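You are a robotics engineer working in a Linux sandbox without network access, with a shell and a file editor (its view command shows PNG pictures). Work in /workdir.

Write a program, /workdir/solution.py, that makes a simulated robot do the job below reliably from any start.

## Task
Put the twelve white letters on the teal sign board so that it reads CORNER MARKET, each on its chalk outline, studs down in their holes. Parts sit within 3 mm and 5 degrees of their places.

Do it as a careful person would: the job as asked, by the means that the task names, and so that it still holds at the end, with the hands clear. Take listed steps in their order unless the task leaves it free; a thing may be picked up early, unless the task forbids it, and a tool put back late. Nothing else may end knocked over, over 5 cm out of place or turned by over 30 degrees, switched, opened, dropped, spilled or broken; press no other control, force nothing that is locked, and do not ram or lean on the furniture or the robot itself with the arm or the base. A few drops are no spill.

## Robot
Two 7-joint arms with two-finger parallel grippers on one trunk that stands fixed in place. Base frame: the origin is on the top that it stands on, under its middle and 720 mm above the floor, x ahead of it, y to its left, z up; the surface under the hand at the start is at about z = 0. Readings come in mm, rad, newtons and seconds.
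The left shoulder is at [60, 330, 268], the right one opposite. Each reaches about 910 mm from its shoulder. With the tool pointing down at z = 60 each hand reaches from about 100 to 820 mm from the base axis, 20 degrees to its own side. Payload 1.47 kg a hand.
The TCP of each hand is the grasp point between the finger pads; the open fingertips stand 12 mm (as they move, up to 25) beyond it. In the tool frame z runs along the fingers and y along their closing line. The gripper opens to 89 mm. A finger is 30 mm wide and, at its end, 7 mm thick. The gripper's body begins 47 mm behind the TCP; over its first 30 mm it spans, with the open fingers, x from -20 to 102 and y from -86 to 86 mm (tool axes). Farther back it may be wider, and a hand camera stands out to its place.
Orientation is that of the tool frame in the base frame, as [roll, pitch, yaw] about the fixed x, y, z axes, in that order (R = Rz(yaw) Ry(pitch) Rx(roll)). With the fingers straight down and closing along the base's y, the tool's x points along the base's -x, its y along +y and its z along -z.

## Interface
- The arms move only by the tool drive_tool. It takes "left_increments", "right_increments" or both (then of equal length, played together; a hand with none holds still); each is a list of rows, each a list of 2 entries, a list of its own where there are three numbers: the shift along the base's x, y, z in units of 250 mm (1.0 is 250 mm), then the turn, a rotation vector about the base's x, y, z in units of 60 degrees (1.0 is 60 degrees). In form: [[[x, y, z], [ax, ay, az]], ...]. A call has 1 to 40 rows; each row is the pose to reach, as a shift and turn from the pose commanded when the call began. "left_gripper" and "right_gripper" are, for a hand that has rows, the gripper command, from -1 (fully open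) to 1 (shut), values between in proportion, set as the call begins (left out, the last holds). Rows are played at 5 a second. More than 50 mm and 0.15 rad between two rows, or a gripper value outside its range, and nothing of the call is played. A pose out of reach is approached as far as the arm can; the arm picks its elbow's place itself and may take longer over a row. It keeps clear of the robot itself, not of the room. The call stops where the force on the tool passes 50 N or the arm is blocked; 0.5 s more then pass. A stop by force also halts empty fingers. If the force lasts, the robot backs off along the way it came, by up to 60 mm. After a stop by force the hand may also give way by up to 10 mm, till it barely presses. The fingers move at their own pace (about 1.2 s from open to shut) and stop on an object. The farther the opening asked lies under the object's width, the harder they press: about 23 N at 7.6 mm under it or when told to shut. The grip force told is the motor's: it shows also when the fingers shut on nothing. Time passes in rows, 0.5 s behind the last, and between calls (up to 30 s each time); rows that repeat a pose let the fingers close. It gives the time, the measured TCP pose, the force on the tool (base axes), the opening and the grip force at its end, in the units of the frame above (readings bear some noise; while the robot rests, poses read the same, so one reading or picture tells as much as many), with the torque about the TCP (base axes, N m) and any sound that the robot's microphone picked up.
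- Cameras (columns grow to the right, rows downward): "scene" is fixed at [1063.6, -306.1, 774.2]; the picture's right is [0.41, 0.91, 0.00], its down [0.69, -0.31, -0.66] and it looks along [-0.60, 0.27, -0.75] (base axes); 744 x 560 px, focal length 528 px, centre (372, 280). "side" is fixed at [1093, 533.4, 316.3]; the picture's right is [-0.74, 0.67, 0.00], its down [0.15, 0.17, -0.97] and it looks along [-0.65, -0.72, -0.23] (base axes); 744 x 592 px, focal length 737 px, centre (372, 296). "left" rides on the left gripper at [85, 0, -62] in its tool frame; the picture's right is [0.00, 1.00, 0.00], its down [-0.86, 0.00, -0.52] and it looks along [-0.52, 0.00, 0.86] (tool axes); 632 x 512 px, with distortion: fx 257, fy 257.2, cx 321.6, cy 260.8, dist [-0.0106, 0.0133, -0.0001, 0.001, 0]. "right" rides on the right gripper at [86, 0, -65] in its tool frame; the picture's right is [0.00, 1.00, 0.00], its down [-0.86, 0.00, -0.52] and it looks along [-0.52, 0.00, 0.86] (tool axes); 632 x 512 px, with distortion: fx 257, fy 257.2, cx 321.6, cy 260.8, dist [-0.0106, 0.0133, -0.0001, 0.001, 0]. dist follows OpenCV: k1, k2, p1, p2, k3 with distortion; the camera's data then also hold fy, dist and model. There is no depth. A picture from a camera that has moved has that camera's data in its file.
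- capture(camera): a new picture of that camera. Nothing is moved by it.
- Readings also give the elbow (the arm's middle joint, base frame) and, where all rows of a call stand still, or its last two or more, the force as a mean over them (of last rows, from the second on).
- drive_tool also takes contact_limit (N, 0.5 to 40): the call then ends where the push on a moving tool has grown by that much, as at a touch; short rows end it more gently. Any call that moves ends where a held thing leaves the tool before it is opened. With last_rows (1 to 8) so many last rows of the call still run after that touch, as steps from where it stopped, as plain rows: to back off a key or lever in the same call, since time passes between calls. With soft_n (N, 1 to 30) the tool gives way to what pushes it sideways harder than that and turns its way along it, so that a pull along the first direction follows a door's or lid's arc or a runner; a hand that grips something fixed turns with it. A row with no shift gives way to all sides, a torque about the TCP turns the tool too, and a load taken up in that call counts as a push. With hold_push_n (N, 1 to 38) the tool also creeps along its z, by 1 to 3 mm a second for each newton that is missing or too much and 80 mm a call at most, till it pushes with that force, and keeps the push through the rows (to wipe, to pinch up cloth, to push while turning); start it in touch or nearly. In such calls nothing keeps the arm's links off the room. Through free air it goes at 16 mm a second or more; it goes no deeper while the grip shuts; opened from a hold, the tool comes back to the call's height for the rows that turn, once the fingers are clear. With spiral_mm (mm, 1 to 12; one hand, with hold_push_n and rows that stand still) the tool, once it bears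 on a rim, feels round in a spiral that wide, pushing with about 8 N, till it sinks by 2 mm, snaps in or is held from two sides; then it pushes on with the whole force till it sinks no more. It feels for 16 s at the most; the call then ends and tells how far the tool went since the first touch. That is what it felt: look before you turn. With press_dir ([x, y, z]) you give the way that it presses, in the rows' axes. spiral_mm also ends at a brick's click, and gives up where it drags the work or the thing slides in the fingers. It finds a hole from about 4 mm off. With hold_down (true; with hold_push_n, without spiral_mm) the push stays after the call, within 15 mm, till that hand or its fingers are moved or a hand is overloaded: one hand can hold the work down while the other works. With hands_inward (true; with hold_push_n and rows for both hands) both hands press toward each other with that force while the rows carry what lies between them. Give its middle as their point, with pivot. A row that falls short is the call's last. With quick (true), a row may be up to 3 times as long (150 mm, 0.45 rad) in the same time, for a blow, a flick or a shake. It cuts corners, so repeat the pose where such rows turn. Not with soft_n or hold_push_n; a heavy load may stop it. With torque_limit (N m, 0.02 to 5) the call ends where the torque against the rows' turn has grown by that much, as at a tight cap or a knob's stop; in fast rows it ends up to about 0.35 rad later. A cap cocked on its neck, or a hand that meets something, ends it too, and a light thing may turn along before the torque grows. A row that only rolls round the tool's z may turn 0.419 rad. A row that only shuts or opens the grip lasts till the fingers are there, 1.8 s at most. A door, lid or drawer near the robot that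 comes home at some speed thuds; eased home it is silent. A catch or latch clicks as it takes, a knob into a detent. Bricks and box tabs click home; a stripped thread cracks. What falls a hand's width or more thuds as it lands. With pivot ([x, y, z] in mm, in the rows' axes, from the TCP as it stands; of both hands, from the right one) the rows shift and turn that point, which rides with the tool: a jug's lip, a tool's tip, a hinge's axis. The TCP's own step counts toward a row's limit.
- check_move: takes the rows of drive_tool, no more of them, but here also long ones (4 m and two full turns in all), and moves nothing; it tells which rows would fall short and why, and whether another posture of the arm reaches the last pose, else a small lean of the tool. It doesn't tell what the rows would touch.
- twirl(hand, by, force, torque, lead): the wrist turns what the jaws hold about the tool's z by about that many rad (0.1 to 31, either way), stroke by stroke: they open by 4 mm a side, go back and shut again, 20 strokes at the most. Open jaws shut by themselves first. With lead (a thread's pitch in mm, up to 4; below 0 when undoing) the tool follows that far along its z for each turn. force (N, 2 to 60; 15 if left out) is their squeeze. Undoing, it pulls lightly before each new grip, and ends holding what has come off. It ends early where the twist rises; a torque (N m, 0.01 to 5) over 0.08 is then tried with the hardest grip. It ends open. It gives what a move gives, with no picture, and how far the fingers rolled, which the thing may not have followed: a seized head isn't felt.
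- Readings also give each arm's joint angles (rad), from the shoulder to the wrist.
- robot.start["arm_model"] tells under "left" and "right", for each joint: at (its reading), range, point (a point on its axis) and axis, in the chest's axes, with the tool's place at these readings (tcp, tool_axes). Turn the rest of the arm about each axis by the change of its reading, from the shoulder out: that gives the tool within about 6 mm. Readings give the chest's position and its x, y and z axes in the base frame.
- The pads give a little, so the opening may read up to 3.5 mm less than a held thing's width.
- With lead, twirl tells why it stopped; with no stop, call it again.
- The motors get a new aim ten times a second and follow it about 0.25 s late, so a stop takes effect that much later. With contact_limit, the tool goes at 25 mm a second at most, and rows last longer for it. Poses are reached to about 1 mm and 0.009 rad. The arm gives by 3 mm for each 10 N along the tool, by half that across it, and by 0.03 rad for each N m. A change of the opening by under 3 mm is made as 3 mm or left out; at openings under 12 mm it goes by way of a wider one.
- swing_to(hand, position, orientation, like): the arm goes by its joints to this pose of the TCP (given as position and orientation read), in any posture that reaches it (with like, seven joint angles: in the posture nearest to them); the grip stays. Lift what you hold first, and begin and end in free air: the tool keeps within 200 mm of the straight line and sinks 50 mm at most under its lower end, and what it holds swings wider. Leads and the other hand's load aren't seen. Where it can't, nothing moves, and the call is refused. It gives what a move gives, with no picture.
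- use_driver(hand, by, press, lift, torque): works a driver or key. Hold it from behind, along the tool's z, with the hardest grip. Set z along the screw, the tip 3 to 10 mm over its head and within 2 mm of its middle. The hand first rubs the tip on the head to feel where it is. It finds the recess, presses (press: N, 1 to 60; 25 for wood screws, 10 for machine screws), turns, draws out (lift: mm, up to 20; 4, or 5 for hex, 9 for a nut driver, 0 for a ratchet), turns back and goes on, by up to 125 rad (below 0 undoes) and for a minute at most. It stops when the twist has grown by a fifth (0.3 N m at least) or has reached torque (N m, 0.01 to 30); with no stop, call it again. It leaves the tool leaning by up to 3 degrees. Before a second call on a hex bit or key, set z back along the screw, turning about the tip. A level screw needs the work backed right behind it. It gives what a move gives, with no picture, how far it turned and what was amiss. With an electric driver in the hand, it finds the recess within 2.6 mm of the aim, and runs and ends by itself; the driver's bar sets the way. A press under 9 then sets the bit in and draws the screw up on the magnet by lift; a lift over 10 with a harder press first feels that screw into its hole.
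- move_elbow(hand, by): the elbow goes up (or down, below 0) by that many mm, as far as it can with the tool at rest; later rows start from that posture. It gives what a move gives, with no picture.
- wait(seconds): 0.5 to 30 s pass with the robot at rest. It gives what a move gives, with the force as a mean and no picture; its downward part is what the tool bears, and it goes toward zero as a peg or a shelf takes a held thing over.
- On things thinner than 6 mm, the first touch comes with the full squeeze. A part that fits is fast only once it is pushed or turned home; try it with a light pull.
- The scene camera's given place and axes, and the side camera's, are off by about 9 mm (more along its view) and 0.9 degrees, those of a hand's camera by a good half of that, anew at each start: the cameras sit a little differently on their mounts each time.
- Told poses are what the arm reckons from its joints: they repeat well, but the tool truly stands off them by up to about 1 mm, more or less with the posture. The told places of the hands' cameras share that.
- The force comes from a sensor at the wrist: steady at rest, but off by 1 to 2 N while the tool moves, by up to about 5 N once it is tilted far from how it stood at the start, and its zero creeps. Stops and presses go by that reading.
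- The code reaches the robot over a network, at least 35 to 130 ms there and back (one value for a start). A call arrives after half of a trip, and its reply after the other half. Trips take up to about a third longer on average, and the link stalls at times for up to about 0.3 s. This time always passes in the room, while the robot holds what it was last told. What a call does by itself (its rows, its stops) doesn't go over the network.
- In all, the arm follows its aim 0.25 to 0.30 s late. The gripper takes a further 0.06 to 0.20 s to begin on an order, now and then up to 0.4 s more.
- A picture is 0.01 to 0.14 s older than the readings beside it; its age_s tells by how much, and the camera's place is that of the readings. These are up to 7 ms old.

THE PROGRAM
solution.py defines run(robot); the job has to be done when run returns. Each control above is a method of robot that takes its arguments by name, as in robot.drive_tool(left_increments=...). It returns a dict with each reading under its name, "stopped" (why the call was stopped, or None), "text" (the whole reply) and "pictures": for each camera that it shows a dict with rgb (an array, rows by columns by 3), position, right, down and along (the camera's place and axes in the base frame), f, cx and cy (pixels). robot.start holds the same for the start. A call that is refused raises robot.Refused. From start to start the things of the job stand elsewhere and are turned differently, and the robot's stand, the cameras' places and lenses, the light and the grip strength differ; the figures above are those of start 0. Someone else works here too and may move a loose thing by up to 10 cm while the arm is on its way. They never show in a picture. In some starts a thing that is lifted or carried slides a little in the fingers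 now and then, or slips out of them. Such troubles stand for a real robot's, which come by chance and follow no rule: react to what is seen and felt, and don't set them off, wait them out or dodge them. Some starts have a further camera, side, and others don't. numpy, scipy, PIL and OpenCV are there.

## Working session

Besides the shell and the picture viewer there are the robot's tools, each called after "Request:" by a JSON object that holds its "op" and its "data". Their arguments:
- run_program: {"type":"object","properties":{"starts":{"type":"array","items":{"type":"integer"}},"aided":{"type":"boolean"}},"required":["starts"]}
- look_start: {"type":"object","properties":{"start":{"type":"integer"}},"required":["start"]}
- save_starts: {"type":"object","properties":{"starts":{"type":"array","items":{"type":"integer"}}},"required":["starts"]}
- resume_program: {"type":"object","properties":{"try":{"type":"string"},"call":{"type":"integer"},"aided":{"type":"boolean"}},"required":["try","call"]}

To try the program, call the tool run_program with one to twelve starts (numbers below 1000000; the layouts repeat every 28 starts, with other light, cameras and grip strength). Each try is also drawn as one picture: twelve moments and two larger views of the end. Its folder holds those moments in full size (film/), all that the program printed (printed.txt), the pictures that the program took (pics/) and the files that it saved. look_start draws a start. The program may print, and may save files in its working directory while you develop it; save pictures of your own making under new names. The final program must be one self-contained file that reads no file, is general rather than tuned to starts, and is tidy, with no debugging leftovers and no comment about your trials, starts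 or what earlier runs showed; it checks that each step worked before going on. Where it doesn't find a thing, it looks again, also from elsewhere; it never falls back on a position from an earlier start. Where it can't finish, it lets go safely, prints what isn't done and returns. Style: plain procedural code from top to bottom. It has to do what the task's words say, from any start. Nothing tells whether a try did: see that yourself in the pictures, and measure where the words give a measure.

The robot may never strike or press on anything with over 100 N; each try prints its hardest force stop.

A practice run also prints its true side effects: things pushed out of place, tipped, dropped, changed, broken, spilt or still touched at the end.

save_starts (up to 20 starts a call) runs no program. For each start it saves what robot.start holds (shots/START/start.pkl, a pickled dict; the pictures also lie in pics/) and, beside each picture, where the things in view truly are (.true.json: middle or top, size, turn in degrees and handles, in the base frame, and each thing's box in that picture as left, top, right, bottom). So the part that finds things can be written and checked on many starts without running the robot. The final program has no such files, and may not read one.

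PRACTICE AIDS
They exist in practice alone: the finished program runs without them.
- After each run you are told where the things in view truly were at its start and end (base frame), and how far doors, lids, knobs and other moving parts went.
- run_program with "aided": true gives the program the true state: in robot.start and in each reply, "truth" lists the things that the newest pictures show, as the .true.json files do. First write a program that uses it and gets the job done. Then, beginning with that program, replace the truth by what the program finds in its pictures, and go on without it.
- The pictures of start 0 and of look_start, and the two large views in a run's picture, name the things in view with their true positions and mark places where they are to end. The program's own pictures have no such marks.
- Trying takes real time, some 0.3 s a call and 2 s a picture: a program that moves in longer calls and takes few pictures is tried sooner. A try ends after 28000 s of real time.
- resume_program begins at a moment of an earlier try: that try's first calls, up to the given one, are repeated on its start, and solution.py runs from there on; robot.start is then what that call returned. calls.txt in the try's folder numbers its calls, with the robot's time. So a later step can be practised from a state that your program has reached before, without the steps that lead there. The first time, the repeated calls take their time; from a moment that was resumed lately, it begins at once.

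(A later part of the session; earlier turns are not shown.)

```bash
cd /workdir; f(){ grep -v "lower \|drift\|held True\|press 8" runs/$1/log.txt | cut -c1-250; }; f 013_start4 | grep -B2 -A2 "FAILED\|REFUSED\|NONE\|SHORT" | grep -v "^--" | cut -d']' -f2- | head -64; echo; f 013_start1 | grep -B2 -A2 "FAILED\|SHORT" | cut -d']' -f2-
```

```text
   track A 1 [-0.7  0.1 -0.6] [ 0.4  0.2 -0.1] 198/0.85
 TAKE R(99,155,20 y-164 t28) lean 49 right w56 c3.9 -> 8 lean 30
   REFUSED swing_to it found no way there; nothing moved [134. 199.  77.] now [0.33, 0.28, 0.0, 1.49, 0.18, 1.61, -0.71] to [1.25, 1.16, 0.01, 0.77, 0.36, 1.98, -2.06]
   swing_over SHORT right [134.3 198.5  76.7] lean 49 from [-0.6, -0.6, -0.0, 2.19, -0.0, 1.25, 0.65] to [1.25, 1.16, 0.01, 0.77, 0.36, 1.98, -2.06] off [ 381.9 -324.3  214.7] [ -34.1  -41.9 -117.8] [0.33, 0.28, 0.0, 1.49, 0.18, 1.61, -0.
    glide joints differ [-0.2  0.   0.5  0.  -0.4 -0.   0.2]
   track R 1 [-1.4  0.2  0.7] [-2.3  0.3  0.3] 157/0.80
   take FAILED
 RECOVER R(97,156,21 y-164 t31)
   REFUSED swing_to it found no way there; nothing moved [ 89. 133. 177.] now [0.69, -0.3, 0.03, 1.9, 0.01, 1.3, -1.62] to [1.63, 0.08, -0.0, 2.11, -0.32, 1.03, -0.57]
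   swing_over SHORT right [ 89.4 133.1 177.1] lean 16 from [1.1, 1.31, 0.52, 0.55, -0.04, 2.07, -1.88] to [1.63, 0.08, -0.0, 2.11, -0.32, 1.03, -0.57] off [ 300.7 -170.8  232.6] [11.5  5.5 -0.3] [0.69, -0.3, 0.03, 1.9, 0.01, 1.3, -1.62]
    glide joints differ [-0.7  0.   0.7  0.  -0.1  0.   0. ]
 rescan [100.  158.2] 110 n 12 gone [] new ['R(97,155,20 y-164 t29)144/0.72'] doubts []
   recovered n 12 truth [([670.0, -298.0, 16.0], -78.0, 90), ([315.0, 50.0, 50.0], -42.0, 136)]
 TAKE R(97,155,20 y-164 t29) lean 49 right w56 c5.1 -> 8 lean 30
   REFUSED swing_to it found no way there; nothing moved [134. 199.  76.] now [0.3, 0.29, 0.04, 1.47, 0.18, 1.63, 0.34] to [1.25, 1.18, 0.01, 0.73, 0.37, 2.0, -2.06]
   swing_over SHORT right [133.9 198.9  75.7] lean 49 from [-0.62, -0.6, 0.01, 2.2, 0.01, 1.25, 2.74] to [1.25, 1.18, 0.01, 0.73, 0.37, 2.0, -2.06] off [ 384.3 -323.7  217.4] [ 79.3  40.5 150.6] [0.3, 0.29, 0.04, 1.47, 0.18, 1.63, 0.34]
    glide joints differ [-0.3  0.1  0.7  0.  -0.5 -0.   0.2]
   track R 1 [ 0.2 -0.   0.6] [-2.  -0.5  0.4] 148/0.80
   take FAILED
 RECOVER R(98,156,20 y-164 t31)
   swing_over NONE right [ 89.8 133.1 177.1] lean 16 from [1.13, 1.4, 0.64, 0.39, -0.14, 2.15, -1.85] to [1.63, 0.08, -0.0, 2.11, -0.32, 1.03, -0.57]
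   glide NONE right [ 89.8 133.1 177.1] lean 16 from [1.13, 1.4, 0.64, 0.39, -0.14, 2.15, -1.85] to [1.63, 0.08, -0.0, 2.11, -0.32, 1.03, -0.57]
 rescan [100.3 158.1] 110 n 12 gone [] new ['R(97,155,20 y-164 t29)143/0.73'] doubts []
   recovered n 12 truth [([280.0, -5.0, 30.0], 180.0, 0), ([423.0, -4.0, 30.0], 180.0, 0), ([97.0, 155.0, 20.0], -164.0, 29)]
 TAKE R(97,155,20 y-164 t29) lean 49 right w56 c4.5 -> 8 lean 30
   REFUSED swing_to it found no way there; nothing moved [134. 199.  76.] now [0.98, 0.22, 0.03, 2.15, 0.75, 0.97, -2.66] to [1.25, 1.18, 0.01, 0.73, 0.36, 2.0, -2.06]
   swing_over NONE right [133.6 198.8  75.7] lean 49 from [0.98, 0.22, 0.03, 2.15, 0.75, 0.97, -2.66] to [1.25, 1.18, 0.01, 0.73, 0.36, 2.0, -2.06]
   track R 1 [0.4 0.2 0.8] [-2.6 -0.2  0.1] 161/0.81
   take FAILED
 RECOVER R(98,156,20 y-165 t31)
 rescan [100.4 158.1] 110 n 12 gone [] new ['R(97,155,20 y-164 t29)135/0.71'] doubts []
   track E 1 [ 0.3 -1.1 -1.3] [-0.1 -0.  -0.5] 134/0.58
 TAKE E(484,236,15 y100 t90) lean 30 left w56 c5.9 -> [475.3 235.7] lean 41
   swing_over NONE left [526.8 235.7  80. ] lean 30 from [-0.27, 0.39, 0.84, 2.95, 0.7, -1.01, -0.26] to [0.16, 0.62, -0.0, 1.61, 0.08, 1.44, 0.12]
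    glide joints differ [ 0.6  0.2 -0.8 -0.   0.4  0.1 -0.3]
   track E 1 [-0.9  2.3  1.1] [ 0.7 -0.4 -0.4] 85/0.53
   track E 1 [ 0.4 -0.   0.5] [-0.   0.2 -0.1] 187/0.77
 TAKE R(97,155,20 y-164 t29) lean 49 right w56 c5.1 -> 8 lean 30
   REFUSED swing_to it found no way there; nothing moved [134. 199.  76.] now [0.8, 0.04, 0.08, 2.41, 0.01, 0.7, -2.26] to [1.25, 1.18, 0.01, 0.73, 0.36, 2.01, -2.06]
   swing_over NONE right [133.8 198.9  76. ] lean 49 from [0.8, 0.04, 0.08, 2.41, 0.01, 0.7, -2.26] to [1.25, 1.18, 0.01, 0.73, 0.36, 2.01, -2.06]
   track R 1 [ 0.7 -0.1  0.9] [-3.1 -0.8  0.4] 143/0.78
   take FAILED
 RECOVER R(98,156,21 y-164 t32)
 rescan [100.8 158.1] 110 n 12 gone [] new ['R(97,156,19 y-164 t29)138/0.72'] doubts []
   recovered n 12 truth [([280.0, -5.0, 30.0], 180.0, 0), ([423.0, -4.0, 30.0], 180.0, 0), ([97.0, 155.0, 20.0], -164.0, 29)]
 TAKE R(97,156,19 y-164 t29) lean 49 right w56 c5.6 -> 8 lean 30
   REFUSED swing_to it found no way there; nothing moved [134. 199.  76.] now [0.97, 0.22, 0.04, 2.15, 0.75, 0.98, -2.66] to [1.25, 1.17, 0.01, 0.75, 0.36, 2.0, -2.07]
   swing_over NONE right [133.5 198.8  75.7] lean 49 from [0.97, 0.22, 0.04, 2.15, 0.75, 0.98, -2.66] to [1.25, 1.17, 0.01, 0.75, 0.36, 2.0, -2.07]
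   track R 1 [ 0.4 -0.1  1.3] [-2.5 -0.3  0.2] 162/0.81
   take FAILED
 RECOVER R(98,156,21 y-164 t31)
 rescan [100.4 158.1] 110 n 12 gone [] new ['R(97,155,20 y-164 t29)138/0.72'] doubts []

 TAKE O(39,178,13 y152 t180) lean 0 right w45 c17.7 -> [408. 237.] lean 0
   swing_over NONE right [ 39.1 177.8  77.6] lean 0 from [0.42, 0.33, 0.54, 2.06, -0.24, 0.81, -2.04] to [1.61, 0.33, -0.0, 2.08, 0.0, 0.72, -2.61]
   glide SHORT right [ 39.1 177.8  77.6] lean 0 from [0.42, 0.33, 0.54, 2.06, -0.24, 0.81, -2.04] to [1.61, 0.33, -0.0, 2.08, 0.0, 0.72, -2.61] off [ 76.  -23.6  26.2] [ -0.8   0.2 -14.5] [0.66, 0.34, 0.83, 2.12, -0.33, 0.82, -2.28]
   approach FAILED
 TAKE E(790,-14,13 y162 t179) lean 30 right w30 c15.6 -> [401.1 230.9] lean 60
   track E 1 [ 0.6  0.8 -0.9] [ 1.  -0.1 -0.1] 122/0.67
--
   track O 1 [-0.6  1.   1.1] [-0.  -0.   0.3] 141/0.88
   track O 1 [-0.9 -0.1 -0.5] [ 4.   0.1 -9.3] 10/0.48
   release FAILED
 RECOVER O(428,237,13 y180 t25)
 rescan [426. 237.] 110 n 12 gone [] new ['O(429,238,13 y179 t24)146/0.77'] doubts []
```

```bash
cd /workdir; f(){ grep -v "lower \|drift\|held True\|press 8\|track" runs/$1/log.txt | cut -c1-250; }; f 013_start4 | grep -A4 "TAKE R(97,15" | tail -12| cut -d']' -f2-;  f 013_start1 | grep -A4 "TAKE O(39\|TAKE O(38" | cut -d']' -f2-; echo; f 013_start25 | grep -B2 -A3 "FAILED\|SHORT\|STOP" | cut -d']' -f2- | cut -c1-200 | head -60
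```

```text
   take FAILED
 RECOVER R(98,156,21 y-164 t32)
--
 TAKE R(97,156,19 y-164 t29) lean 49 right w56 c5.6 -> 8 lean 30
   REFUSED swing_to it found no way there; nothing moved [134. 199.  76.] now [0.97, 0.22, 0.04, 2.15, 0.75, 0.98, -2.66] to [1.25, 1.17, 0.01, 0.75, 0.36, 2.0, -2.07]
   swing_over NONE right [133.5 198.8  75.7] lean 49 from [0.97, 0.22, 0.04, 2.15, 0.75, 0.98, -2.66] to [1.25, 1.17, 0.01, 0.75, 0.36, 2.0, -2.07]
   take FAILED
 RECOVER R(98,156,21 y-164 t31)
--
 TAKE R(97,155,20 y-164 t29) lean 22 right w40 c6.6 -> [ 255.6 -169.7] lean 38
    glide joints differ [ 0.5 -0.  -0.5  0.  -0.  -0.   0. ]
 TAKE R(254,-167,14 y-122 t17) lean 17 left w56 c0.9 -> 8 lean 0
 TAKE O(39,178,13 y152 t180) lean 0 right w45 c17.7 -> [408. 237.] lean 0
   swing_over NONE right [ 39.1 177.8  77.6] lean 0 from [0.42, 0.33, 0.54, 2.06, -0.24, 0.81, -2.04] to [1.61, 0.33, -0.0, 2.08, 0.0, 0.72, -2.61]
   glide SHORT right [ 39.1 177.8  77.6] lean 0 from [0.42, 0.33, 0.54, 2.06, -0.24, 0.81, -2.04] to [1.61, 0.33, -0.0, 2.08, 0.0, 0.72, -2.61] off [ 76.  -23.6  26.2] [ -0.8   0.2 -14.5] [0.66, 0.34, 0.83, 2.12, -0.33, 0.82, -2.28]
   approach FAILED
 TAKE E(790,-14,13 y162 t179) lean 30 right w30 c15.6 -> [401.1 230.9] lean 60
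--
 TAKE O(39,178,13 y152 t180) lean 15 right w56 c18.2 -> [ 255. -165.] lean 15
 TAKE O(255,-166,14 y119 t180) lean 30 right w56 c13.6 -> [ 254.5 -174. ] lean 60
 TAKE O(259,-169,21 y-151 t90) lean 31 left w56 c6.5 -> [426.  240.9] lean 35
   release FAILED
 RECOVER O(428,237,13 y180 t25)

   replan left w56 c0.2 -> 5 lean 0
 TAKE R(133,-12,30 y-180 t0) lean 15 left w56 c1.1 -> 8 lean 15
   STOP drive_tool stopped in row 5 (left hand): the held thing left the tool; the commanded pose is now the measured one
   STOP drive_tool stopped in row 3 (left hand): the held thing left the tool; the commanded pose is now the measured one
   insert FAILED
   PUT BACK holds False 0.0 19.5
 RECOVER R(417,77,75 y-180 t0)
 rescan [419.4  75.7] 110 n 12 gone [] new ['R(420,77,36 y172 t10)190/0.77'] doubts []
--
 TAKE O(131,168,14 y-9 t0) lean 0 right w53 c2.6 -> 1 lean 0
   REFUSED swing_to it found no way there; nothing moved [121. 176.  91.] now [0.45, -0.14, -0.02, 2.13, -0.01, 1.0, 1.41] to [1.45, 0.31, -0.0, 2.06, 0.01, 0.76, 2.13]
   swing_over SHORT right [121.2 176.4  90.9] lean 0 from [-0.59, -0.6, -0.01, 2.2, -0.01, 1.25, 0.69] to [1.45, 0.31, -0.0, 2.06, 0.01, 0.76, 2.13] off [ 363.  -314.5  173. ] [  4.3  -7.5 -16.8] [0.4
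   glide SHORT right [121.2 176.4  90.9] lean 0 from [0.45, -0.14, -0.02, 2.13, -0.01, 1.0, 1.41] to [1.45, 0.31, -0.0, 2.06, 0.01, 0.76, 2.13] off [ 12.8 -10.3   6.6] [ 0.6  0.1 -0.6] [0.95, 0.31, 0.
   approach FAILED
 TAKE M(257,-205,14 y-40 t15) lean 15 left w52 c0.8 -> 6 lean 0
 TAKE E(764,56,13 y-0 t22) lean 22 left w56 c1.3 -> 4 lean 0
    glide joints differ [-1.   0.   1.  -0.  -0.1  0.   0. ]
--
 TAKE A(511,236,12 y-120 t13) lean 7 left w56 c4.6 -> [517.6 236.5] lean 7
 TAKE A(517,236,11 y-119 t13) lean 7 left w56 c4.6 -> [520.6 236.5] lean 7
   STOP drive_tool stopped in row 5 (left hand): the held thing left the tool; the commanded pose is now the measured one
   PUT BACK holds False 41.3 1.0
 RECOVER A(517,236,62 y-119 t13)
 rescan [513.  237.6] 110 n 12 gone [] new ['A(526,238,12 y-122 t13)113/0.66'] doubts []
--
 TAKE T(370,243,14 y-30 t179) lean 30 left w14 c13.9 -> [358.2 232.5] lean 60
 TAKE T(362,234,28 y-60 t90) lean 45 left w14 c5.3 -> 11 lean 45
   STOP drive_tool stopped in row 10 (left hand): the held thing left the tool; the commanded pose is now the measured one
   PUT BACK holds False 0.0 21.1
 RECOVER T(341,189,87 y-9 t80)
 rescan [339.5 195.8] 110 n 12 gone [] new ['T(252,257,15 y149 t90)102/0.56'] doubts []
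--
    glide joints differ [ 0.4 -0.2 -0.6 -0.   0.3 -0.  -0.3]
 TAKE A(502,248,28 y120 t89) lean 47 left w49 c8.2 -> [509.7 252.7] lean 49
   STOP drive_tool stopped in row 5 (left hand): the held thing left the tool; the commanded pose is now the measured one
   PUT BACK holds False 32.7 1.4
 RECOVER A(502,248,88 y118 t91)
 rescan [497.8 245.7] 110 n 12 gone [] new ['A(500,252,28 y117 t90)130/0.62'] doubts []
```

```bash
cd /workdir && ls && wc -l src/* && cat mk.sh && cat src/p1_model.py src/p2_shapes.py
```

```text
__pycache__
dev
mk.sh
pics
runs
shots
solution.py
src
start0
view
  125 src/p1_model.py
  157 src/p2_shapes.py
  228 src/p3_arm.py
  147 src/p4_camera.py
  156 src/p5_fit.py
  247 src/p6_find.py
  197 src/p7_plan.py
  179 src/p8_survey.py
  278 src/p9_run.py
 1714 total
#!/bin/bash
# mk.sh [extra files]: build solution.py
cd /workdir && cat src/p*.py "$@" > solution.py && python3 -m py_compile solution.py && wc -l solution.py
"""Set twelve studded letters into the holes of a sign board, so that it reads CORNER MARKET.

The hand cameras are calibrated on the board's holes. Each letter is found by fitting its 3D shape
to several pictures, picked up, turned over or regripped where needed, measured again in the
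fingers and lowered into its holes. Lengths are in mm, angles in rad; a pose is a 4x4 matrix.
"""
from functools import lru_cache
from types import SimpleNamespace

import cv2
import numpy as np
from scipy.optimize import least_squares
from scipy.spatial import ConvexHull
from scipy.spatial.transform import Rotation

# ---------------------------------------------------------------- the parts

# A letter's frame: x to its right, y to its top, z out of its face, origin in the middle of its back.
THICK, STUD_LENGTH = 18.0, 10.0
STUD_PROFILE = [(-1, 2.5), (-2.5, 2.5), (-4, 2.5), (-5.5, 2.3), (-7, 2.0), (-8.5, 1.6), (-10, 1.1)]  # height, radius
OUTLINES = {
    "A": ["-25.8,-28 -7.8,28 7.8,28 25.8,-28 11.4,-28 8.7,-19 -8.7,-19 -11.4,-28", "0,11.3 -5.3,-7.1 5.3,-7.1"],
    "C": ["23.7,-7.6 22.4,-12.2 20.3,-16.5 17.1,-20.9 12.9,-24.5 8,-26.8 2.6,-27.8 -2.8,-27.7 -8.1,-26.5 "
          "-12.9,-23.9 -17,-20.2 -20,-15.7 -22.1,-10.7 -23.3,-5.4 -23.7,0 -23.3,5.4 -22.1,10.7 -20,15.7 -17,20.2 "
          "-12.9,23.9 -8.1,26.5 -2.8,27.7 2.6,27.8 8,26.8 12.9,24.5 17.1,20.9 20.3,16.5 22.4,12.2 23.7,7.6 9.1,7.6 "
          "7.7,10.1 5.7,12.2 2.5,13.7 -1,13.9 -4.4,12.8 -7.1,10.4 -8.9,7.2 -9.8,3.7 -10.1,0 -9.8,-3.7 -8.9,-7.2 "
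          "-7.1,-10.4 -4.4,-12.8 -1,-13.9 2.5,-13.7 5.7,-12.2 7.7,-10.1 9.1,-7.6"],
    "E": ["-15.8,-28 -15.8,28 15.8,28 15.8,15.6 -2,15.6 -2,6.3 13.7,6.3 13.7,-5.5 -2,-5.5 -2,-15.6 15.8,-15.6 "
          "15.8,-28"],
    "K": ["-22.8,-28 -22.8,28 -9.2,28 -9.2,3.7 6.2,28 21.9,28 3.8,0.8 22.8,-28 6.4,-28 -9.2,-3.3 -9.2,-28"],
    "M": ["-26.1,-28 -26.1,28 -11.1,28 0,-8.7 11.1,28 26.1,28 26.1,-28 13.8,-28 13.8,4.1 5.1,-28 -5.1,-28 "
          "-13.8,4.1 -13.8,-28"],
    "N": ["-22.8,-28 -22.8,28 -9.2,28 9.2,-3.5 9.2,28 22.8,28 22.8,-28 9.2,-28 -9.2,3.5 -9.2,-28"],
    "O": ["0,27.9 5,27.3 9.6,25.4 13.6,22.4 16.9,18.7 19.4,14.4 21,9.7 22,4.9 22.3,0 22,-4.9 21,-9.7 19.4,-14.4 "
          "16.9,-18.7 13.6,-22.4 9.6,-25.4 5,-27.3 0,-27.9 -5,-27.3 -9.6,-25.4 -13.6,-22.4 -16.9,-18.7 -19.4,-14.4 "
          "-21,-9.7 -22,-4.9 -22.3,0 -22,4.9 -21,9.7 -19.4,14.4 -16.9,18.7 -13.6,22.4 -9.6,25.4 -5,27.3",
          "0,-13.9 3.7,-13.1 6.7,-10.9 8.7,-7.7 9.7,-4 10,0 9.7,4 8.7,7.7 6.7,10.9 3.7,13.1 0,13.9 -3.7,13.1 "
          "-6.7,10.9 -8.7,7.7 -9.7,4 -10,0 -9.7,-4 -8.7,-7.7 -6.7,-10.9 -3.7,-13.1"],
    "R": ["-20.1,-28 -20.1,28 1.3,28 7.3,27.2 11.3,25.6 14.7,23.1 17.2,19.8 18.9,16 19.7,11.8 19.6,7.6 18.7,3.5 "
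          "16.8,-0.2 14,-3.4 8.8,-5.9 20.1,-28 4.9,-28 -5.1,-7.1 -6.5,-7.1 -6.5,-28",
          "-6.5,15 -6.5,3.2 0.2,3.2 2.7,3.6 4,4.3 5.5,6.3 6,9 5.5,11.8 4,13.8 2.7,14.5 0.2,15"],
    "T": ["-6.8,-28 -6.8,15.6 -19.8,15.6 -19.8,28 19.8,28 19.8,15.6 6.8,15.6 6.8,-28"],
}
STUDS = {"A": [(-18.9, -23), (4.1, 23)], "C": [(-5.8, -22), (9.2, 21)], "E": [(-11.1, 23), (10.9, -23)],
         "K": [(-18, 23), (13, -23)], "M": [(-20.8, -23), (21.2, 23)], "N": [(-18, -23), (18, 23)],
         "O": [(0, -23), (0, 23)], "R": [(-15, 23), (12, -23)], "T": [(-15.2, 23), (1.8, -23)]}
REVERSIBLE = "NO"  # the same after half a turn, studs included

# The board's frame lies in the middle of its face, with x along the text.
BOARD_HEIGHT = 26.0
PLACES = [("C", -121.2, 41), ("O", -67, 41), ("R", -17, 41), ("N", 34, 41), ("E", 81.1, 41), ("R", 125, 41),
          ("M", -125.2, -41), ("A", -65.1, -41), ("R", -11, -41), ("K", 40, -41), ("E", 87.1, -41), ("T", 131.2, -41)]
HOLES = np.array([(x + u, y + v, 0) for name, x, y in PLACES for u, v in STUDS[name]])

HANDS = ("left", "right")
CAMERA_PLACE = np.array([85.0, 0.0, -63.0])  # in the tool frame
UP = np.array([0.0, 0.0, 1.0])


# ---------------------------------------------------------------- geometry

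def turn(vector):
    """Rotation matrices from rotation vectors."""
    vector = np.asarray(vector, float)
    return Rotation.from_rotvec(vector.reshape(-1, 3)).as_matrix().reshape(vector.shape[:-1] + (3, 3))


def rotvec(matrix):
    return Rotation.from_matrix(matrix.reshape(-1, 3, 3)).as_rotvec().reshape(matrix.shape[:-2] + (3,))


def frame(rotation=np.eye(3), origin=(0, 0, 0)):
    rotation, origin = np.asarray(rotation, float), np.asarray(origin, float)
    pose = np.zeros(np.broadcast_shapes(rotation.shape[:-2], origin.shape[:-1]) + (4, 4))
    pose[..., :3, :3], pose[..., :3, 3], pose[..., 3, 3] = rotation, origin, 1
    return pose


def shift(vector):
    return frame(origin=vector)


def nudge(six):
    """The pose for a small shift and rotation vector."""
    return frame(turn(six[..., 3:6]), six[..., :3])


def inverse(pose):
    back = np.swapaxes(pose[..., :3, :3], -1, -2)
    return frame(back, -(back @ pose[..., :3, 3:])[..., 0])


def apply(pose, points):
    return points @ np.swapaxes(pose[..., :3, :3], -1, -2) + pose[..., None, :3, 3]


def norm(vectors):
    return np.linalg.norm(vectors, axis=-1)


def unit(vectors):
    return vectors / np.maximum(norm(vectors), 1e-9)[..., None]


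def apart(a, b):
    """Distance and angle between two poses."""
    return norm(a[..., :3, 3] - b[..., :3, 3]), norm(rotvec(a[..., :3, :3] @ np.swapaxes(b[..., :3, :3], -1, -2)))


def grid(*axes):
    """All combinations of the given values, one in each row."""
    return np.stack(np.meshgrid(*axes, indexing="ij"), -1).reshape(-1, len(axes)).astype(float)


def circle(count):
    """Points spread evenly round the unit circle."""
    angles = np.arange(count) * 2 * np.pi / count
    return np.c_[np.cos(angles), np.sin(angles)]


def onto(a, b):
    """The shortest rotations that take the directions a to b."""
    axis = np.cross(a, b + 1e-7)
    return turn(unit(axis) * np.arctan2(norm(axis), np.sum(a * b, -1))[..., None])


# ---------------------------------------------------------------- shapes of letters, hand and jig

def along_ring(ring, spacing, inset=0.0):
    """Evenly spread points on a polygon's sides, with the sides' directions."""
    points, directions = [], []
    for a, b in zip(ring, np.roll(ring, -1, 0)):
        length = norm(b - a)
        spare = inset if length > 7 else 0
        count = max(1, round((length - 2 * spare) / spacing))
        steps = spare + (np.arange(count) + 0.5) / count * (length - 2 * spare)
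        points.append(a + np.outer(steps, unit(b - a)))
        directions.append(np.tile(unit(b - a), (count, 1)))
    return np.concatenate(points), np.concatenate(directions)


def at_height(points, z):
    return np.c_[points, np.full(len(points), float(z))]


def outward(directions):
    """The normals of the walls that run in these directions."""
    return np.c_[-directions[:, 1], directions[:, 0], np.zeros(len(directions))]


@lru_cache(None)
def shape(name):
    """A letter's outline in the forms that seeing and gripping need."""
    rings = [np.array([pair.split(",") for pair in text.split()], float) for text in OUTLINES[name]]
    filled = np.zeros((321, 321), np.uint8)
    cv2.fillPoly(filled, [np.round((ring + 40) * 64).astype(np.int32) for ring in rings], 1, shift=4)
    depth = (cv2.distanceTransform(filled, cv2.DIST_L2, 5) - cv2.distanceTransform(1 - filled, cv2.DIST_L2, 5)) / 4
    flat = grid(np.arange(-28, 28.1), np.arange(-28, 28.1))
    flat = flat[sample(depth, (flat + 40) * 4) > 0]
    studs = np.array(STUDS[name], float)
    pins = np.concatenate([at_height((studs[:, None] + radius * circle(8)).reshape(-1, 2), z) for z, radius in STUD_PROFILE])
    border, direction = (np.concatenate(part) for part in zip(*(along_ring(ring, 1.0) for ring in rings)))
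    levels = np.linspace(0, THICK, 13)
    walls, wall_normals = np.concatenate([at_height(border, z) for z in levels]), np.tile(outward(direction), (13, 1))
    body = np.r_[walls, at_height(flat, 0), at_height(flat, THICK)]
    normals = np.r_[wall_normals, np.repeat([-UP, UP], len(flat), 0)]
    sparse = np.isin(walls[:, 2], levels[::2])
    tips = np.r_[at_height(rings[0], 0), at_height(rings[0], THICK), pins]
    return SimpleNamespace(rings=rings, depth=depth, flat=flat, pins=pins, body=body, normals=normals,
                           walls=walls[sparse], wall_normals=wall_normals[sparse], skin=np.r_[body, pins],
                           hull=tips[ConvexHull(tips).vertices], middle=np.r_[flat.mean(0), THICK / 2])


def middle(name, pose):
    return apply(pose, shape(name).middle[None])[0]


@lru_cache(None)
def rests(name):
    """The poses, at the origin of a level top, in which a letter lies still; the lowest come first."""
    form, poses = shape(name), []
    rocking = turn(0.25 * at_height(circle(90), 0))
    for plane in sorted(ConvexHull(form.hull - form.middle).equations, key=lambda plane: -plane[3]):
        pose = frame(onto(-plane[:3], UP)) @ shift(-form.middle)
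        heights = -(rocking[:, 2] @ apply(pose, form.hull).T).min(1)
        if heights.min() > 0.2 - plane[3] and all(other[2, :3] @ pose[2, :3] < 0.98 for other in poses):
            poses.append(shift(-plane[3] * UP) @ pose)
    return np.array(poses)


def fingertip(opening):
    """How far the fingertips stand beyond the TCP; the fingers ride on 55 mm links."""
    return np.sqrt(55.0 ** 2 - (opening / 2 - 9.0) ** 2) - 30.0


def hand_boxes(opening):
    """The hand as boxes in the tool frame, each a low and a high corner; the fingers' boxes come first."""
    y, z = opening / 2, fingertip(opening)
    finger = [[(-15.5, y, z - 10), (15.5, y + 7.5, z)], [(-15.5, y, z - 38), (15.5, y + 12, z - 10)],
              [(-15.5, y, z - 50), (15.5, y + 19, z - 38)], [(-14, y - 2, z - 75), (14, y + 36, z - 50)],
              [(-9, y + 10, -85), (9, y + 48, z - 62)]]
    other = [[(a[0], -b[1], a[2]), (b[0], -a[1], b[2])] for a, b in finger]
    body = [[(-27, -54, -80), (33, 54, -46)], [(-38, -54, -150), (38, 54, -80)], [(-58, -22, -124), (-30, 22, -84)],
            [(76, -15, -104), (114, 15, -58)], [(38, -7, -130), (85, 7, -88)], [(-40, -54, -190), (40, 40, -150)]]
    return np.array([box for pair in zip(finger, other) for box in pair] + body, float)


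def box_skin(box, spacing):
    """Points on the surface of a box."""
    points = grid(*[np.linspace(a, b, int(np.ceil((b - a) / spacing)) + 1) for a, b in box.T])
    return points[(np.isclose(points, box[0]) | np.isclose(points, box[1])).any(1)]


@lru_cache(None)
def hand_skin(opening):
    """Points on the finger blades, set closely, and on the rest of the hand."""
    boxes = hand_boxes(opening)
    return (np.concatenate([box_skin(box, 4.0) for box in boxes[:4]]),
            np.concatenate([box_skin(box, 13.0) for box in boxes[4:]]))


# The jig's base plates, racks and stops and the board itself, as boxes in the board's frame.
JIG = np.array([[(-340, -103, -26), (340, 103, -12)], [(-303, 103, -26), (53, 283, -12)],
                [(-295, 109, -12), (45, 279, 0)], [(-322, -95, -12), (-222, 95, 0)], [(222, -95, -12), (322, 95, 0)],
                [(-137, -101, -12), (137, 101, -3)], [(-207, -52, -12), (207, 52, -3)],
                [(-195, -87, -12), (195, 87, 0)]], float)

# The robot's fixed parts (both arm columns, the mast and its foot), each a line and a radius.
FIXED_PARTS = [((60, 330, 0), (60, 330, 300), 58), ((60, -330, 0), (60, -330, 300), 58),
               ((0, 0, 100), (-160, 0, 830), 18), ((-85, 0, 95), (55, 0, 95), 36), ((0, 0, 0), (0, 0, 50), 46)]

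# The height map covers this part of the table with 1 mm cells.
MAP_ORIGIN, MAP_SIZE = np.array([-150.0, -480.0]), (1250, 960)


def stamp(heights, points):
    """Raise a height map to the given points."""
    cells = np.round(points[:, :2] - MAP_ORIGIN).astype(int).clip(0, np.array(MAP_SIZE) - 1)
    np.maximum.at(heights, tuple(cells.T), points[:, 2])


def height_at(heights, points):
    cells = np.round(points[..., :2] - MAP_ORIGIN).astype(np.int32).clip(0, np.array(MAP_SIZE) - 1)
    return heights[cells[..., 0], cells[..., 1]]


def jig_heights(board):
    heights = np.full(MAP_SIZE, board[2, 3] - BOARD_HEIGHT, np.float32)
    for low, high in JIG:
        stamp(heights, apply(board, grid(*[np.arange(a, b + 0.1, 0.5) for a, b in zip(low[:2], high[:2])], [high[2]])))
    return heights


def disc(radius):
    return cv2.getStructuringElement(cv2.MORPH_ELLIPSE, (2 * radius + 1, 2 * radius + 1))


def heights_of(cell, without=None):
    """A height map of all that lies on the table."""
    heights = cell.clutter.copy()
    for letter in cell.letters:
        if letter is not without and letter is not cell.held:
            stamp(heights, apply(letter.pose, shape(letter.name).skin))
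    return heights


def obstacles(cell, without=None):
    """The height map, widened by a tight, a fair and a wide margin."""
    heights = heights_of(cell, without)
    return SimpleNamespace(tight=cv2.dilate(heights, disc(2)), fair=cv2.dilate(heights, disc(4)),
                           wide=cv2.dilate(heights, disc(9)))


def off_robot(points):
    """The distance of points from the robot's fixed parts."""
    gaps = []
    for a, b, radius in FIXED_PARTS:
        line = np.subtract(b, a)
        part = np.clip((points - a) @ line / (line @ line), 0, 1)
        gaps.append(norm(points - a - part[..., None] * line) - radius)
    return np.min(gaps, 0)
```

```bash
cd /workdir && cat src/p3_arm.py src/p4_camera.py
```

```text
# ---------------------------------------------------------------- the arms

SWIVELS = (0.0, -0.8, 0.8, -1.6, 1.6)  # settings of the third joint, which swings the elbow aside


def make_arm(start, hand):
    """An arm's joint axes in the base frame, and balls that cover its forearm and wrist."""
    model = start["arm_model"][hand]
    chest = frame(np.array(start["chest axes"]).T, start["chest position"])
    axis, point = unit(np.array(model["axis"]) @ chest[:3, :3].T), apply(chest, np.array(model["point"]))
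    twist = np.zeros((7, 4, 4))
    twist[:, :3, :3], twist[:, :3, 3] = np.cross(np.eye(3)[None], axis[:, None]), np.cross(point, axis)
    tool = chest @ frame(np.array(model["tool_axes"]).T, model["tcp"])
    forearm = axis[4] * np.sign(axis[4] @ (point[3] - point[4]))
    balls = [(3, point[4] + forearm * s) for s in range(0, 321, 40)]
    balls += [(5, point[6] - tool[:3, 2] * s) for s in (20, 65, 110)]
    return SimpleNamespace(at=np.array(model["at"]), range=np.array(model["range"]), axis=axis, point=point,
                           twist=twist, tool=tool, balls=balls)


def links(arm, joints):
    """How far each link has moved from where the arm's model shows it."""
    angle = (joints - arm.at)[..., None, None]
    moved = np.eye(4) + np.sin(angle) * arm.twist + (1 - np.cos(angle)) * (arm.twist @ arm.twist)
    for i in range(1, 7):
        moved[..., i, :, :] = moved[..., i - 1, :, :] @ moved[..., i, :, :]
    return moved


def tool_at(arm, joints):
    return links(arm, joints)[..., 6, :, :] @ arm.tool


def solve(arm, poses, joints, swivel=None):
    """Joint angles for tool poses, from a guess, and whether they get there with room to spare."""
    joints = np.array(joints, float)
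    for step in range(12 if swivel is None else 30):
        moved = links(arm, joints)
        tool = moved[..., 6, :, :] @ arm.tool
        error = np.concatenate([(poses[..., :3, 3] - tool[..., :3, 3]) / 300,
                                rotvec(poses[..., :3, :3] @ np.swapaxes(tool[..., :3, :3], -1, -2))], -1)
        axis = (moved[..., :3, :3] @ arm.axis[..., None])[..., 0]
        point = apply(moved, arm.point[:, None])[..., 0, :]
        effect = np.concatenate([np.cross(axis, tool[..., None, :3, 3] - point) / 300, axis], -1)
        change = np.zeros_like(joints)
        if swivel is not None and step < 22:
            change[..., 2] = 0.5 * (swivel - joints[..., 2])
        rest = error - (change[..., None, :] @ effect)[..., 0, :]
        damped = np.swapaxes(effect, -1, -2) @ effect + 1e-3 * np.eye(6)
        change += (effect @ np.linalg.solve(damped, rest[..., None]))[..., 0]
        joints += change / np.maximum(1, 2 * np.abs(change).max(-1, keepdims=True))
        if swivel is not None:
            joints[..., 6] = (joints[..., 6] + np.pi) % (2 * np.pi) - np.pi
        joints[..., 3] = joints[..., 3].clip(0.45, 3.3)
    spare = np.minimum(joints - arm.range[:, 0], arm.range[:, 1] - joints).min(-1)
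    return joints, (norm(error) < 0.003) & (spare > 0.06) & (joints[..., 3] > 0.58)


def arm_clear(arm, joints, room, margin=10.0):
    """Whether the forearm and wrist keep off the table's things and the robot's fixed parts."""
    moved = links(arm, joints)
    balls = np.concatenate([apply(moved[..., link, :, :], ball[None]) for link, ball in arm.balls], -2)
    return ((off_robot(balls) > 45 + margin) & (balls[..., 2] > height_at(room.wide, balls) + 65 + margin)).all(-1)


def postures(cell, hand, poses, room, swivels=(0.0,)):
    """For each tool pose, the usable posture nearest to the present one, and its cost (inf where there is none)."""
    arm, now = cell.arms[hand], joint_angles(cell, hand)
    wrist = poses[:, :3, 3] - 247 * poses[:, :3, 2] - arm.point[0]
    best, best_cost = np.zeros((len(poses), 7)), np.full(len(poses), np.inf)
    usable = norm(wrist) < 730
    for pose in cell.shunned[hand]:
        distance, angle = apart(poses, pose)
        usable &= (distance > 75) | (angle > 0.4)
    near = np.nonzero(usable)[0]
    for swivel in swivels if len(near) else ():
        guess = np.tile([0, 0.2, swivel, 1.7, 0, 0.8, 0], (len(near), 1))
        guess[:, 0] = np.arctan2(wrist[near, 1], wrist[near, 0]) * arm.axis[0, 2]
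        tool = tool_at(arm, guess)
        rest = onto(poses[near, :3, 2], tool[:, :3, 2]) @ poses[near, :3, :3] @ np.swapaxes(tool[:, :3, :3], -1, -2)
        guess[:, 6] = np.sum(rotvec(rest) * tool[:, :3, 2], -1) * (arm.axis[6] @ arm.tool[:3, 2])
        joints, reached = solve(arm, poses[near], guess, swivel)
        cost = np.abs(joints - now).max(-1) + 0.3 * np.abs(joints[:, [2, 4]]).sum(-1)
        cost[~(reached & arm_clear(arm, joints, room))] = np.inf
        better = cost < best_cost[near]
        best[near[better]], best_cost[near[better]] = joints[better], cost[better]
    return best, best_cost


def hand_gaps(cell, hand, poses, room):
    """How far the hand and its load stay over the things on the table, and off the robot's fixed parts."""
    blades, rest = hand_skin(round(opening_of(cell, hand)))
    load = [apply(cell.in_hand, shape(cell.held.name).skin[::23])] if cell.held else []
    points = apply(poses, np.concatenate([blades[::9], rest[::2]] + load))
    return np.stack([points[..., 2] - height_at(room.wide, points), off_robot(points)], -1).min(-2)


def way_is_clear(cell, hand, poses, joints, room):
    """Whether an arm keeps well off everything along a way; near its ends, as far as they allow."""
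    gaps, gone = hand_gaps(cell, hand, poses, room), np.cumsum(np.r_[0, apart(poses[1:], poses[:-1])[0]])[:, None]
    least = np.minimum(np.minimum(gaps[0] + 0.1 * gone, gaps[-1] + 0.1 * (gone[-1] - gone)) - 3, (22, 45))
    return (gaps > least).all() and arm_clear(cell.arms[hand], joints, room, 0).all()


# ---------------------------------------------------------------- moving

def command(cell, control, **arguments):
    """Run one of the robot's controls and keep its readings; a refused call moves nothing."""
    try:
        cell.readings.update(getattr(cell.robot, control)(**arguments))
    except cell.robot.Refused:
        cell.readings["stopped"] = None


def tool_pose(cell, hand):
    return frame(Rotation.from_euler("xyz", cell.readings[hand + "_orientation"]).as_matrix(),
                 cell.readings[hand + "_position"])


def joint_angles(cell, hand):
    return np.array(cell.readings[hand + "_joint angles"])


def opening_of(cell, hand):
    return cell.readings[hand + "_gripper_width"]


def still_holds(cell, hand):
    return cell.readings[hand + "_finger_force"] > 5 and opening_of(cell, hand) > 8


def arrived(cell, hand, pose):
    """Whether the last move ended at the pose; further moves count from where it did end."""
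    distance, angle = apart(tool_pose(cell, hand), pose)
    there = not cell.readings["stopped"] and distance < 4 and angle < 0.05
    cell.aim[hand] = pose if there else tool_pose(cell, hand)
    return there


def follow(cell, hand, poses, opening=None, **options):
    """Move a tool through poses, one for each row; returns whether it arrived."""
    shifts = poses[:, :3, 3] - cell.aim[hand][:3, 3]
    turns = rotvec(poses[:, :3, :3] @ cell.aim[hand][:3, :3].T)
    options[hand + "_increments"] = np.stack([shifts / 250, np.degrees(turns) / 60], 1).tolist()
    if opening is not None:
        options[hand + "_gripper"] = float(np.clip(1 - opening / 44.4, -1, 1))
    command(cell, "drive_tool", **options)
    return arrived(cell, hand, poses[-1])


def drive(cell, hand, pose, step=35.0, **options):
    """Move a tool in a straight line, by so many mm a row; returns whether it arrived."""
    start = cell.aim[hand]
    way, spin = pose[:3, 3] - start[:3, 3], rotvec(pose[:3, :3] @ start[:3, :3].T)
    count = int(np.clip(np.ceil(max(norm(way) / step, norm(spin) / 0.12)), 1, 40))
    parts = np.arange(1, count + 1)[:, None] / count
    return follow(cell, hand, frame(turn(parts * spin) @ start[:3, :3], start[:3, 3] + parts * way), **options)


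def set_opening(cell, hand, opening):
    if abs(opening_of(cell, hand) - opening) > 1.5:
        drive(cell, hand, cell.aim[hand], opening=opening)


def swing(cell, hand, pose, joints):
    """Move an arm by its joints; returns whether it arrived."""
    command(cell, "swing_to", hand=hand, position=pose[:3, 3].tolist(), like=joints.tolist(),
            orientation=Rotation.from_matrix(pose[:3, :3]).as_euler("xyz").tolist())
    return arrived(cell, hand, pose)


def bow(poses):
    """How far poses lie off the straight way between the first and the last."""
    return poses[:, :3, 3] - np.linspace(poses[0, :3, 3], poses[-1, :3, 3], len(poses))


def swing_over(cell, hand, pose, joints, room):
    """Swing a hand to a pose, by way of a higher posture where the direct way is too low or too wide."""
    arm, now = cell.arms[hand], joint_angles(cell, hand)
    for lift, blend in np.r_[[(0, 1), (0, 0.5)], grid((0.3, 0.6, 1.0), (0.5, 0.2, 0.8))]:
        via = now + blend * (joints - now)
        via += lift * (np.array([0.6 * via[0], -0.3, 0, 1.9, 0, 1.3, via[6]]) - via)
        legs = np.array([np.linspace(now, via, 25), np.linspace(via, joints, 25)])
        poses = tool_at(arm, legs)
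        if max(norm(bow(leg)).max() for leg in poses) < 170:
            if way_is_clear(cell, hand, np.concatenate(poses), np.concatenate(legs), room):
                return (blend == 1 or swing(cell, hand, tool_at(arm, via), via)) and swing(cell, hand, pose, joints)
    return False


def glide(cell, hand, pose, joints, room):
    """Take a hand to a pose at a calm pace, as low and as straight as it can go."""
    arm, guess = cell.arms[hand], np.linspace(joint_angles(cell, hand), joints, 200)
    way, parts = tool_at(arm, guess), np.linspace(0, 1, len(guess))[:, None]
    line, curve = np.linspace(cell.aim[hand][:3, 3], pose[:3, 3], len(guess)), bow(way) * (1, 1, 0)
    for height, bend in grid((0, 20, 45, 80, 130), (0, 1)):
        way[:, :3, 3] = line + bend * curve + height * np.minimum(1, 8 * np.minimum(parts, 1 - parts)) * UP
        way[[0, -1]] = cell.aim[hand], pose
        distance, angle = apart(way[1:], way[:-1])
        rows = np.r_[np.unique(np.cumsum(np.maximum(distance / 22, angle / 0.1)) // 1, return_index=True)[1], -1]
        angles, reached = solve(arm, way[rows], guess[rows])
        if reached[1:].all() and way_is_clear(cell, hand, way[rows], angles, room):
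            return all(follow(cell, hand, way[some]) for some in np.array_split(rows[1:], len(rows) // 25 + 1))
    return False


def travel(cell, hand, pose, joints, room):
    """Bring a hand to a pose in free air, with the other hand out of the way; a pose that fails is shunned."""
    park(cell, HANDS[hand == "left"])
    cell.parked.discard(hand)
    cell.readings["stopped"] = None
    for move in (glide, swing_over) if cell.held else (swing_over, glide):
        if not cell.readings["stopped"] and move(cell, hand, pose, joints, room):
            return True
    if not cell.held or still_holds(cell, hand):
        cell.shunned[hand].append(pose)
    return False


def park(cell, hand):
    """Swing an empty hand out to its own side, high over the table."""
    if hand not in cell.parked:
        arm = cell.arms[hand]
        joints = np.array([-0.6, -0.6, 0, 2.2, 0, 1.25, np.clip(joint_angles(cell, hand)[6], -2.8, 2.8)])
        if swing(cell, hand, tool_at(arm, joints), joints):
            cell.parked.add(hand)


# ---------------------------------------------------------------- pictures and the board

def make_view(picture, hand, tool, opening):
    """A picture freed of lens distortion, with its camera's told pose."""
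    lens = np.array([[picture["f"], 0, picture["cx"]], [0, picture.get("fy", picture["f"]), picture["cy"]], [0, 0, 1]])
    height, width = picture["rgb"].shape[:2]
    maps = cv2.initUndistortRectifyMap(lens, np.array(picture.get("dist", np.zeros(5)), float), None, lens,
                                       (width, height), cv2.CV_32FC1)
    rgb = cv2.remap(picture["rgb"].astype(np.float32), *maps, cv2.INTER_CUBIC, borderMode=cv2.BORDER_REPLICATE)
    axes = Rotation.from_matrix(np.array([picture["right"], picture["down"], picture["along"]]).T).as_matrix()
    told = frame(axes, picture["position"])
    inside = (maps[0] > 2) & (maps[0] < width - 3) & (maps[1] > 2) & (maps[1] < height - 3)
    return SimpleNamespace(rgb=rgb.clip(0, 255), inside=inside, focal=lens[[0, 1], [0, 1]], centre=lens[:2, 2],
                           told=told, pose=told, hand=hand, tool=tool, opening=opening)


def project(view, points, pose=None):
    pose = view.pose if pose is None else pose
    seen = (points - pose[:3, 3]) @ pose[:3, :3]
    return seen[..., :2] / np.maximum(seen[..., 2:], 1.0) * view.focal + view.centre


def rays(view, pixels):
    flat = (pixels - view.centre) / view.focal
    return np.concatenate([flat, np.ones(flat.shape[:-1] + (1,))], -1) @ view.pose[:3, :3].T


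def on_level(view, pixels, height):
    """Where the pixels' rays meet a level plane."""
    ray, eye = rays(view, pixels), view.pose[:3, 3]
    return eye + ray * ((height - eye[2]) / np.minimum(ray[..., 2:], -1e-3))


def sample(image, pixels):
    """Bilinear samples of a picture at pixel positions of any shape; zero outside it."""
    flat = pixels.reshape(-1, 2).astype(np.float32).clip(-9, 9999)
    padded = np.zeros((len(flat) // 256 + 1, 256, 2), np.float32)
    padded.reshape(-1, 2)[:len(flat)] = flat
    values = cv2.remap(image, padded, None, cv2.INTER_LINEAR)
    return values.reshape((-1,) + image.shape[2:])[:len(flat)].reshape(pixels.shape[:-1] + image.shape[2:])


def blur(image, sigma):
    return cv2.GaussianBlur(image.astype(np.float32), (0, 0), sigma)


def teal(view):
    soft = blur(view.rgb, 1.5) + 4
    return (soft[..., 1] > 1.15 * soft[..., 0]) & (soft[..., 2] > 1.05 * soft[..., 0]) & (soft[..., 1] > 35)


def dark_spots(view):
    """The pixel centres of hole-like spots on teal ground."""
    green = blur(view.rgb[..., 1], 0.6)
    ground = cv2.medianBlur(view.rgb[..., 1].astype(np.uint8), 25).astype(np.float32)
    around = blur(teal(view), 7)
    count, _, stats, centres = cv2.connectedComponentsWithStats((green < 0.68 * ground).astype(np.uint8))
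    spots = []
    for (_, _, width, height, area), centre in zip(stats[1:], centres[1:]):
        if 5 <= area <= 260 and area > 0.55 * width * height and sample(around, centre) > 0.3:
            for _ in range(3):
                near = centre + grid(*[np.arange(-10, 10.1, 0.5)] * 2)
                near = near[norm((near - centre) / (np.array([width, height]) / 2 + 1.5)) < 1]
                shade = sample(green, near) / (sample(ground, centre) + 1)
                weight = np.clip(0.8 - shade, 0, 0.25) + 1e-6
                centre = weight @ near / weight.sum()
            spots.append(centre)
    return np.array(spots).reshape(-1, 2)


def match_holes(view):
    """Pairs of pixel positions and board holes in a picture, or None where the pattern isn't seen."""
    pixels = view.spots[:40]
    if len(pixels) < 10:
        return None
    seen = on_level(view, pixels, BOARD_HEIGHT) @ [1, 1j, 0]
    holes = HOLES @ [1, 1j, 0]
    first, second = np.nonzero(np.abs(holes[:, None] - holes) > 70)
    best, best_count = None, 9
    for a, b in np.argwhere(np.triu(np.abs(np.abs(seen[:, None] - seen) - 170) < 90))[::5]:
        factor = (holes[second] - holes[first]) / (seen[b] - seen[a])
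        likely = np.abs(np.abs(factor) - 1) < 0.12
        moved = holes[first[likely], None] + factor[likely, None] * (seen - seen[a])
        gaps = np.abs(moved[..., None] - holes)
        counts = (gaps.min(2) < 2.5).sum(1)
        if len(counts) and counts.max() > best_count:
            best, best_count = gaps[counts.argmax()], counts.max()
    if best is None or best_count < 0.7 * min(len(pixels), len(HOLES)):
        return None
    found = best.min(1) < 3.5
    return pixels[found], HOLES[best.argmin(1)[found]]


def rough_board(view, pixels, holes):
    """The board's pose from one picture's holes, as far as the camera's pose is right."""
    seen, model = on_level(view, pixels, BOARD_HEIGHT), holes
    spin = np.angle(np.sum(((seen - seen.mean(0)) @ [1, 1j, 0]) * ((model - model.mean(0)) @ [1, -1j, 0])))
    return frame(turn(spin * UP), seen.mean(0) - turn(spin * UP) @ model.mean(0))


def adjust(sightings):
    """The board's pose and the error of a camera's mount, from (view, pixels, holes) of several pictures."""
    board = rough_board(*sightings[0])
    leeway = np.r_[[15] * 3, [0.03] * 3, 50, 50, 0.5, 0.001, 0.001, 0.5,
                   np.tile([0.4] * 3 + [0.0012] * 3, len(sightings))]

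    def misfit(x):
        poses = nudge((x * leeway).reshape(-1, 6))
        errors = [project(view, apply(board @ poses[1], holes), view.told @ poses[0] @ own) - pixels
                  for (view, pixels, holes), own in zip(sightings, poses[2:])]
        return np.r_[np.concatenate(errors).ravel() / 0.2, x]

    fit = least_squares(misfit, least_squares(misfit, 0 * leeway).x, loss="soft_l1")
    poses = nudge((fit.x * leeway).reshape(-1, 6))
    return board @ poses[1], poses[0], 0.2 * np.median(np.abs(fit.fun[:-len(leeway)]))


def capture(cell, hand):
    picture = cell.robot.capture(camera=hand)["pictures"][hand]
    view = make_view(picture, hand, tool_pose(cell, hand), opening_of(cell, hand))
    view.pose, view.spots = view.told @ cell.mount[hand], dark_spots(view)
    return prepare(view, cell.neutral[hand]) if hand in cell.neutral else view


def viewpoints(target, direction, distance, rolls):
    """Tool poses whose camera sees a point, clear of the fingers, when looking from the given direction."""
    sight = unit(np.array([-0.19, 0, 0.98]))
    rotation = onto(-UP, -unit(direction)) @ turn(np.outer(rolls, UP)) @ np.diag([-1.0, 1, -1]) @ onto(sight, UP)
    return frame(rotation, target - rotation @ (sight * distance + CAMERA_PLACE))


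def look(cell, hand, target, directions, distance, room, rolls=np.arange(8) * np.pi / 4):
    """A picture of a point from the first of the directions that the hand can reach, or None."""
    for direction in directions:
        poses = viewpoints(target, direction, distance, rolls)
        joints, cost = postures(cell, hand, poses, room)
        cost[(hand_gaps(cell, hand, poses, room) < (30, 45)).any(1)] = np.inf
        for i in np.argsort(cost)[:3]:
            if np.isfinite(cost[i]) and travel(cell, hand, poses[i], joints[i], room):
                return capture(cell, hand)
    return None


def slanted(tilt, bearing):
    return np.array([np.sin(tilt) * np.cos(bearing), np.sin(tilt) * np.sin(bearing), np.cos(tilt)])
```

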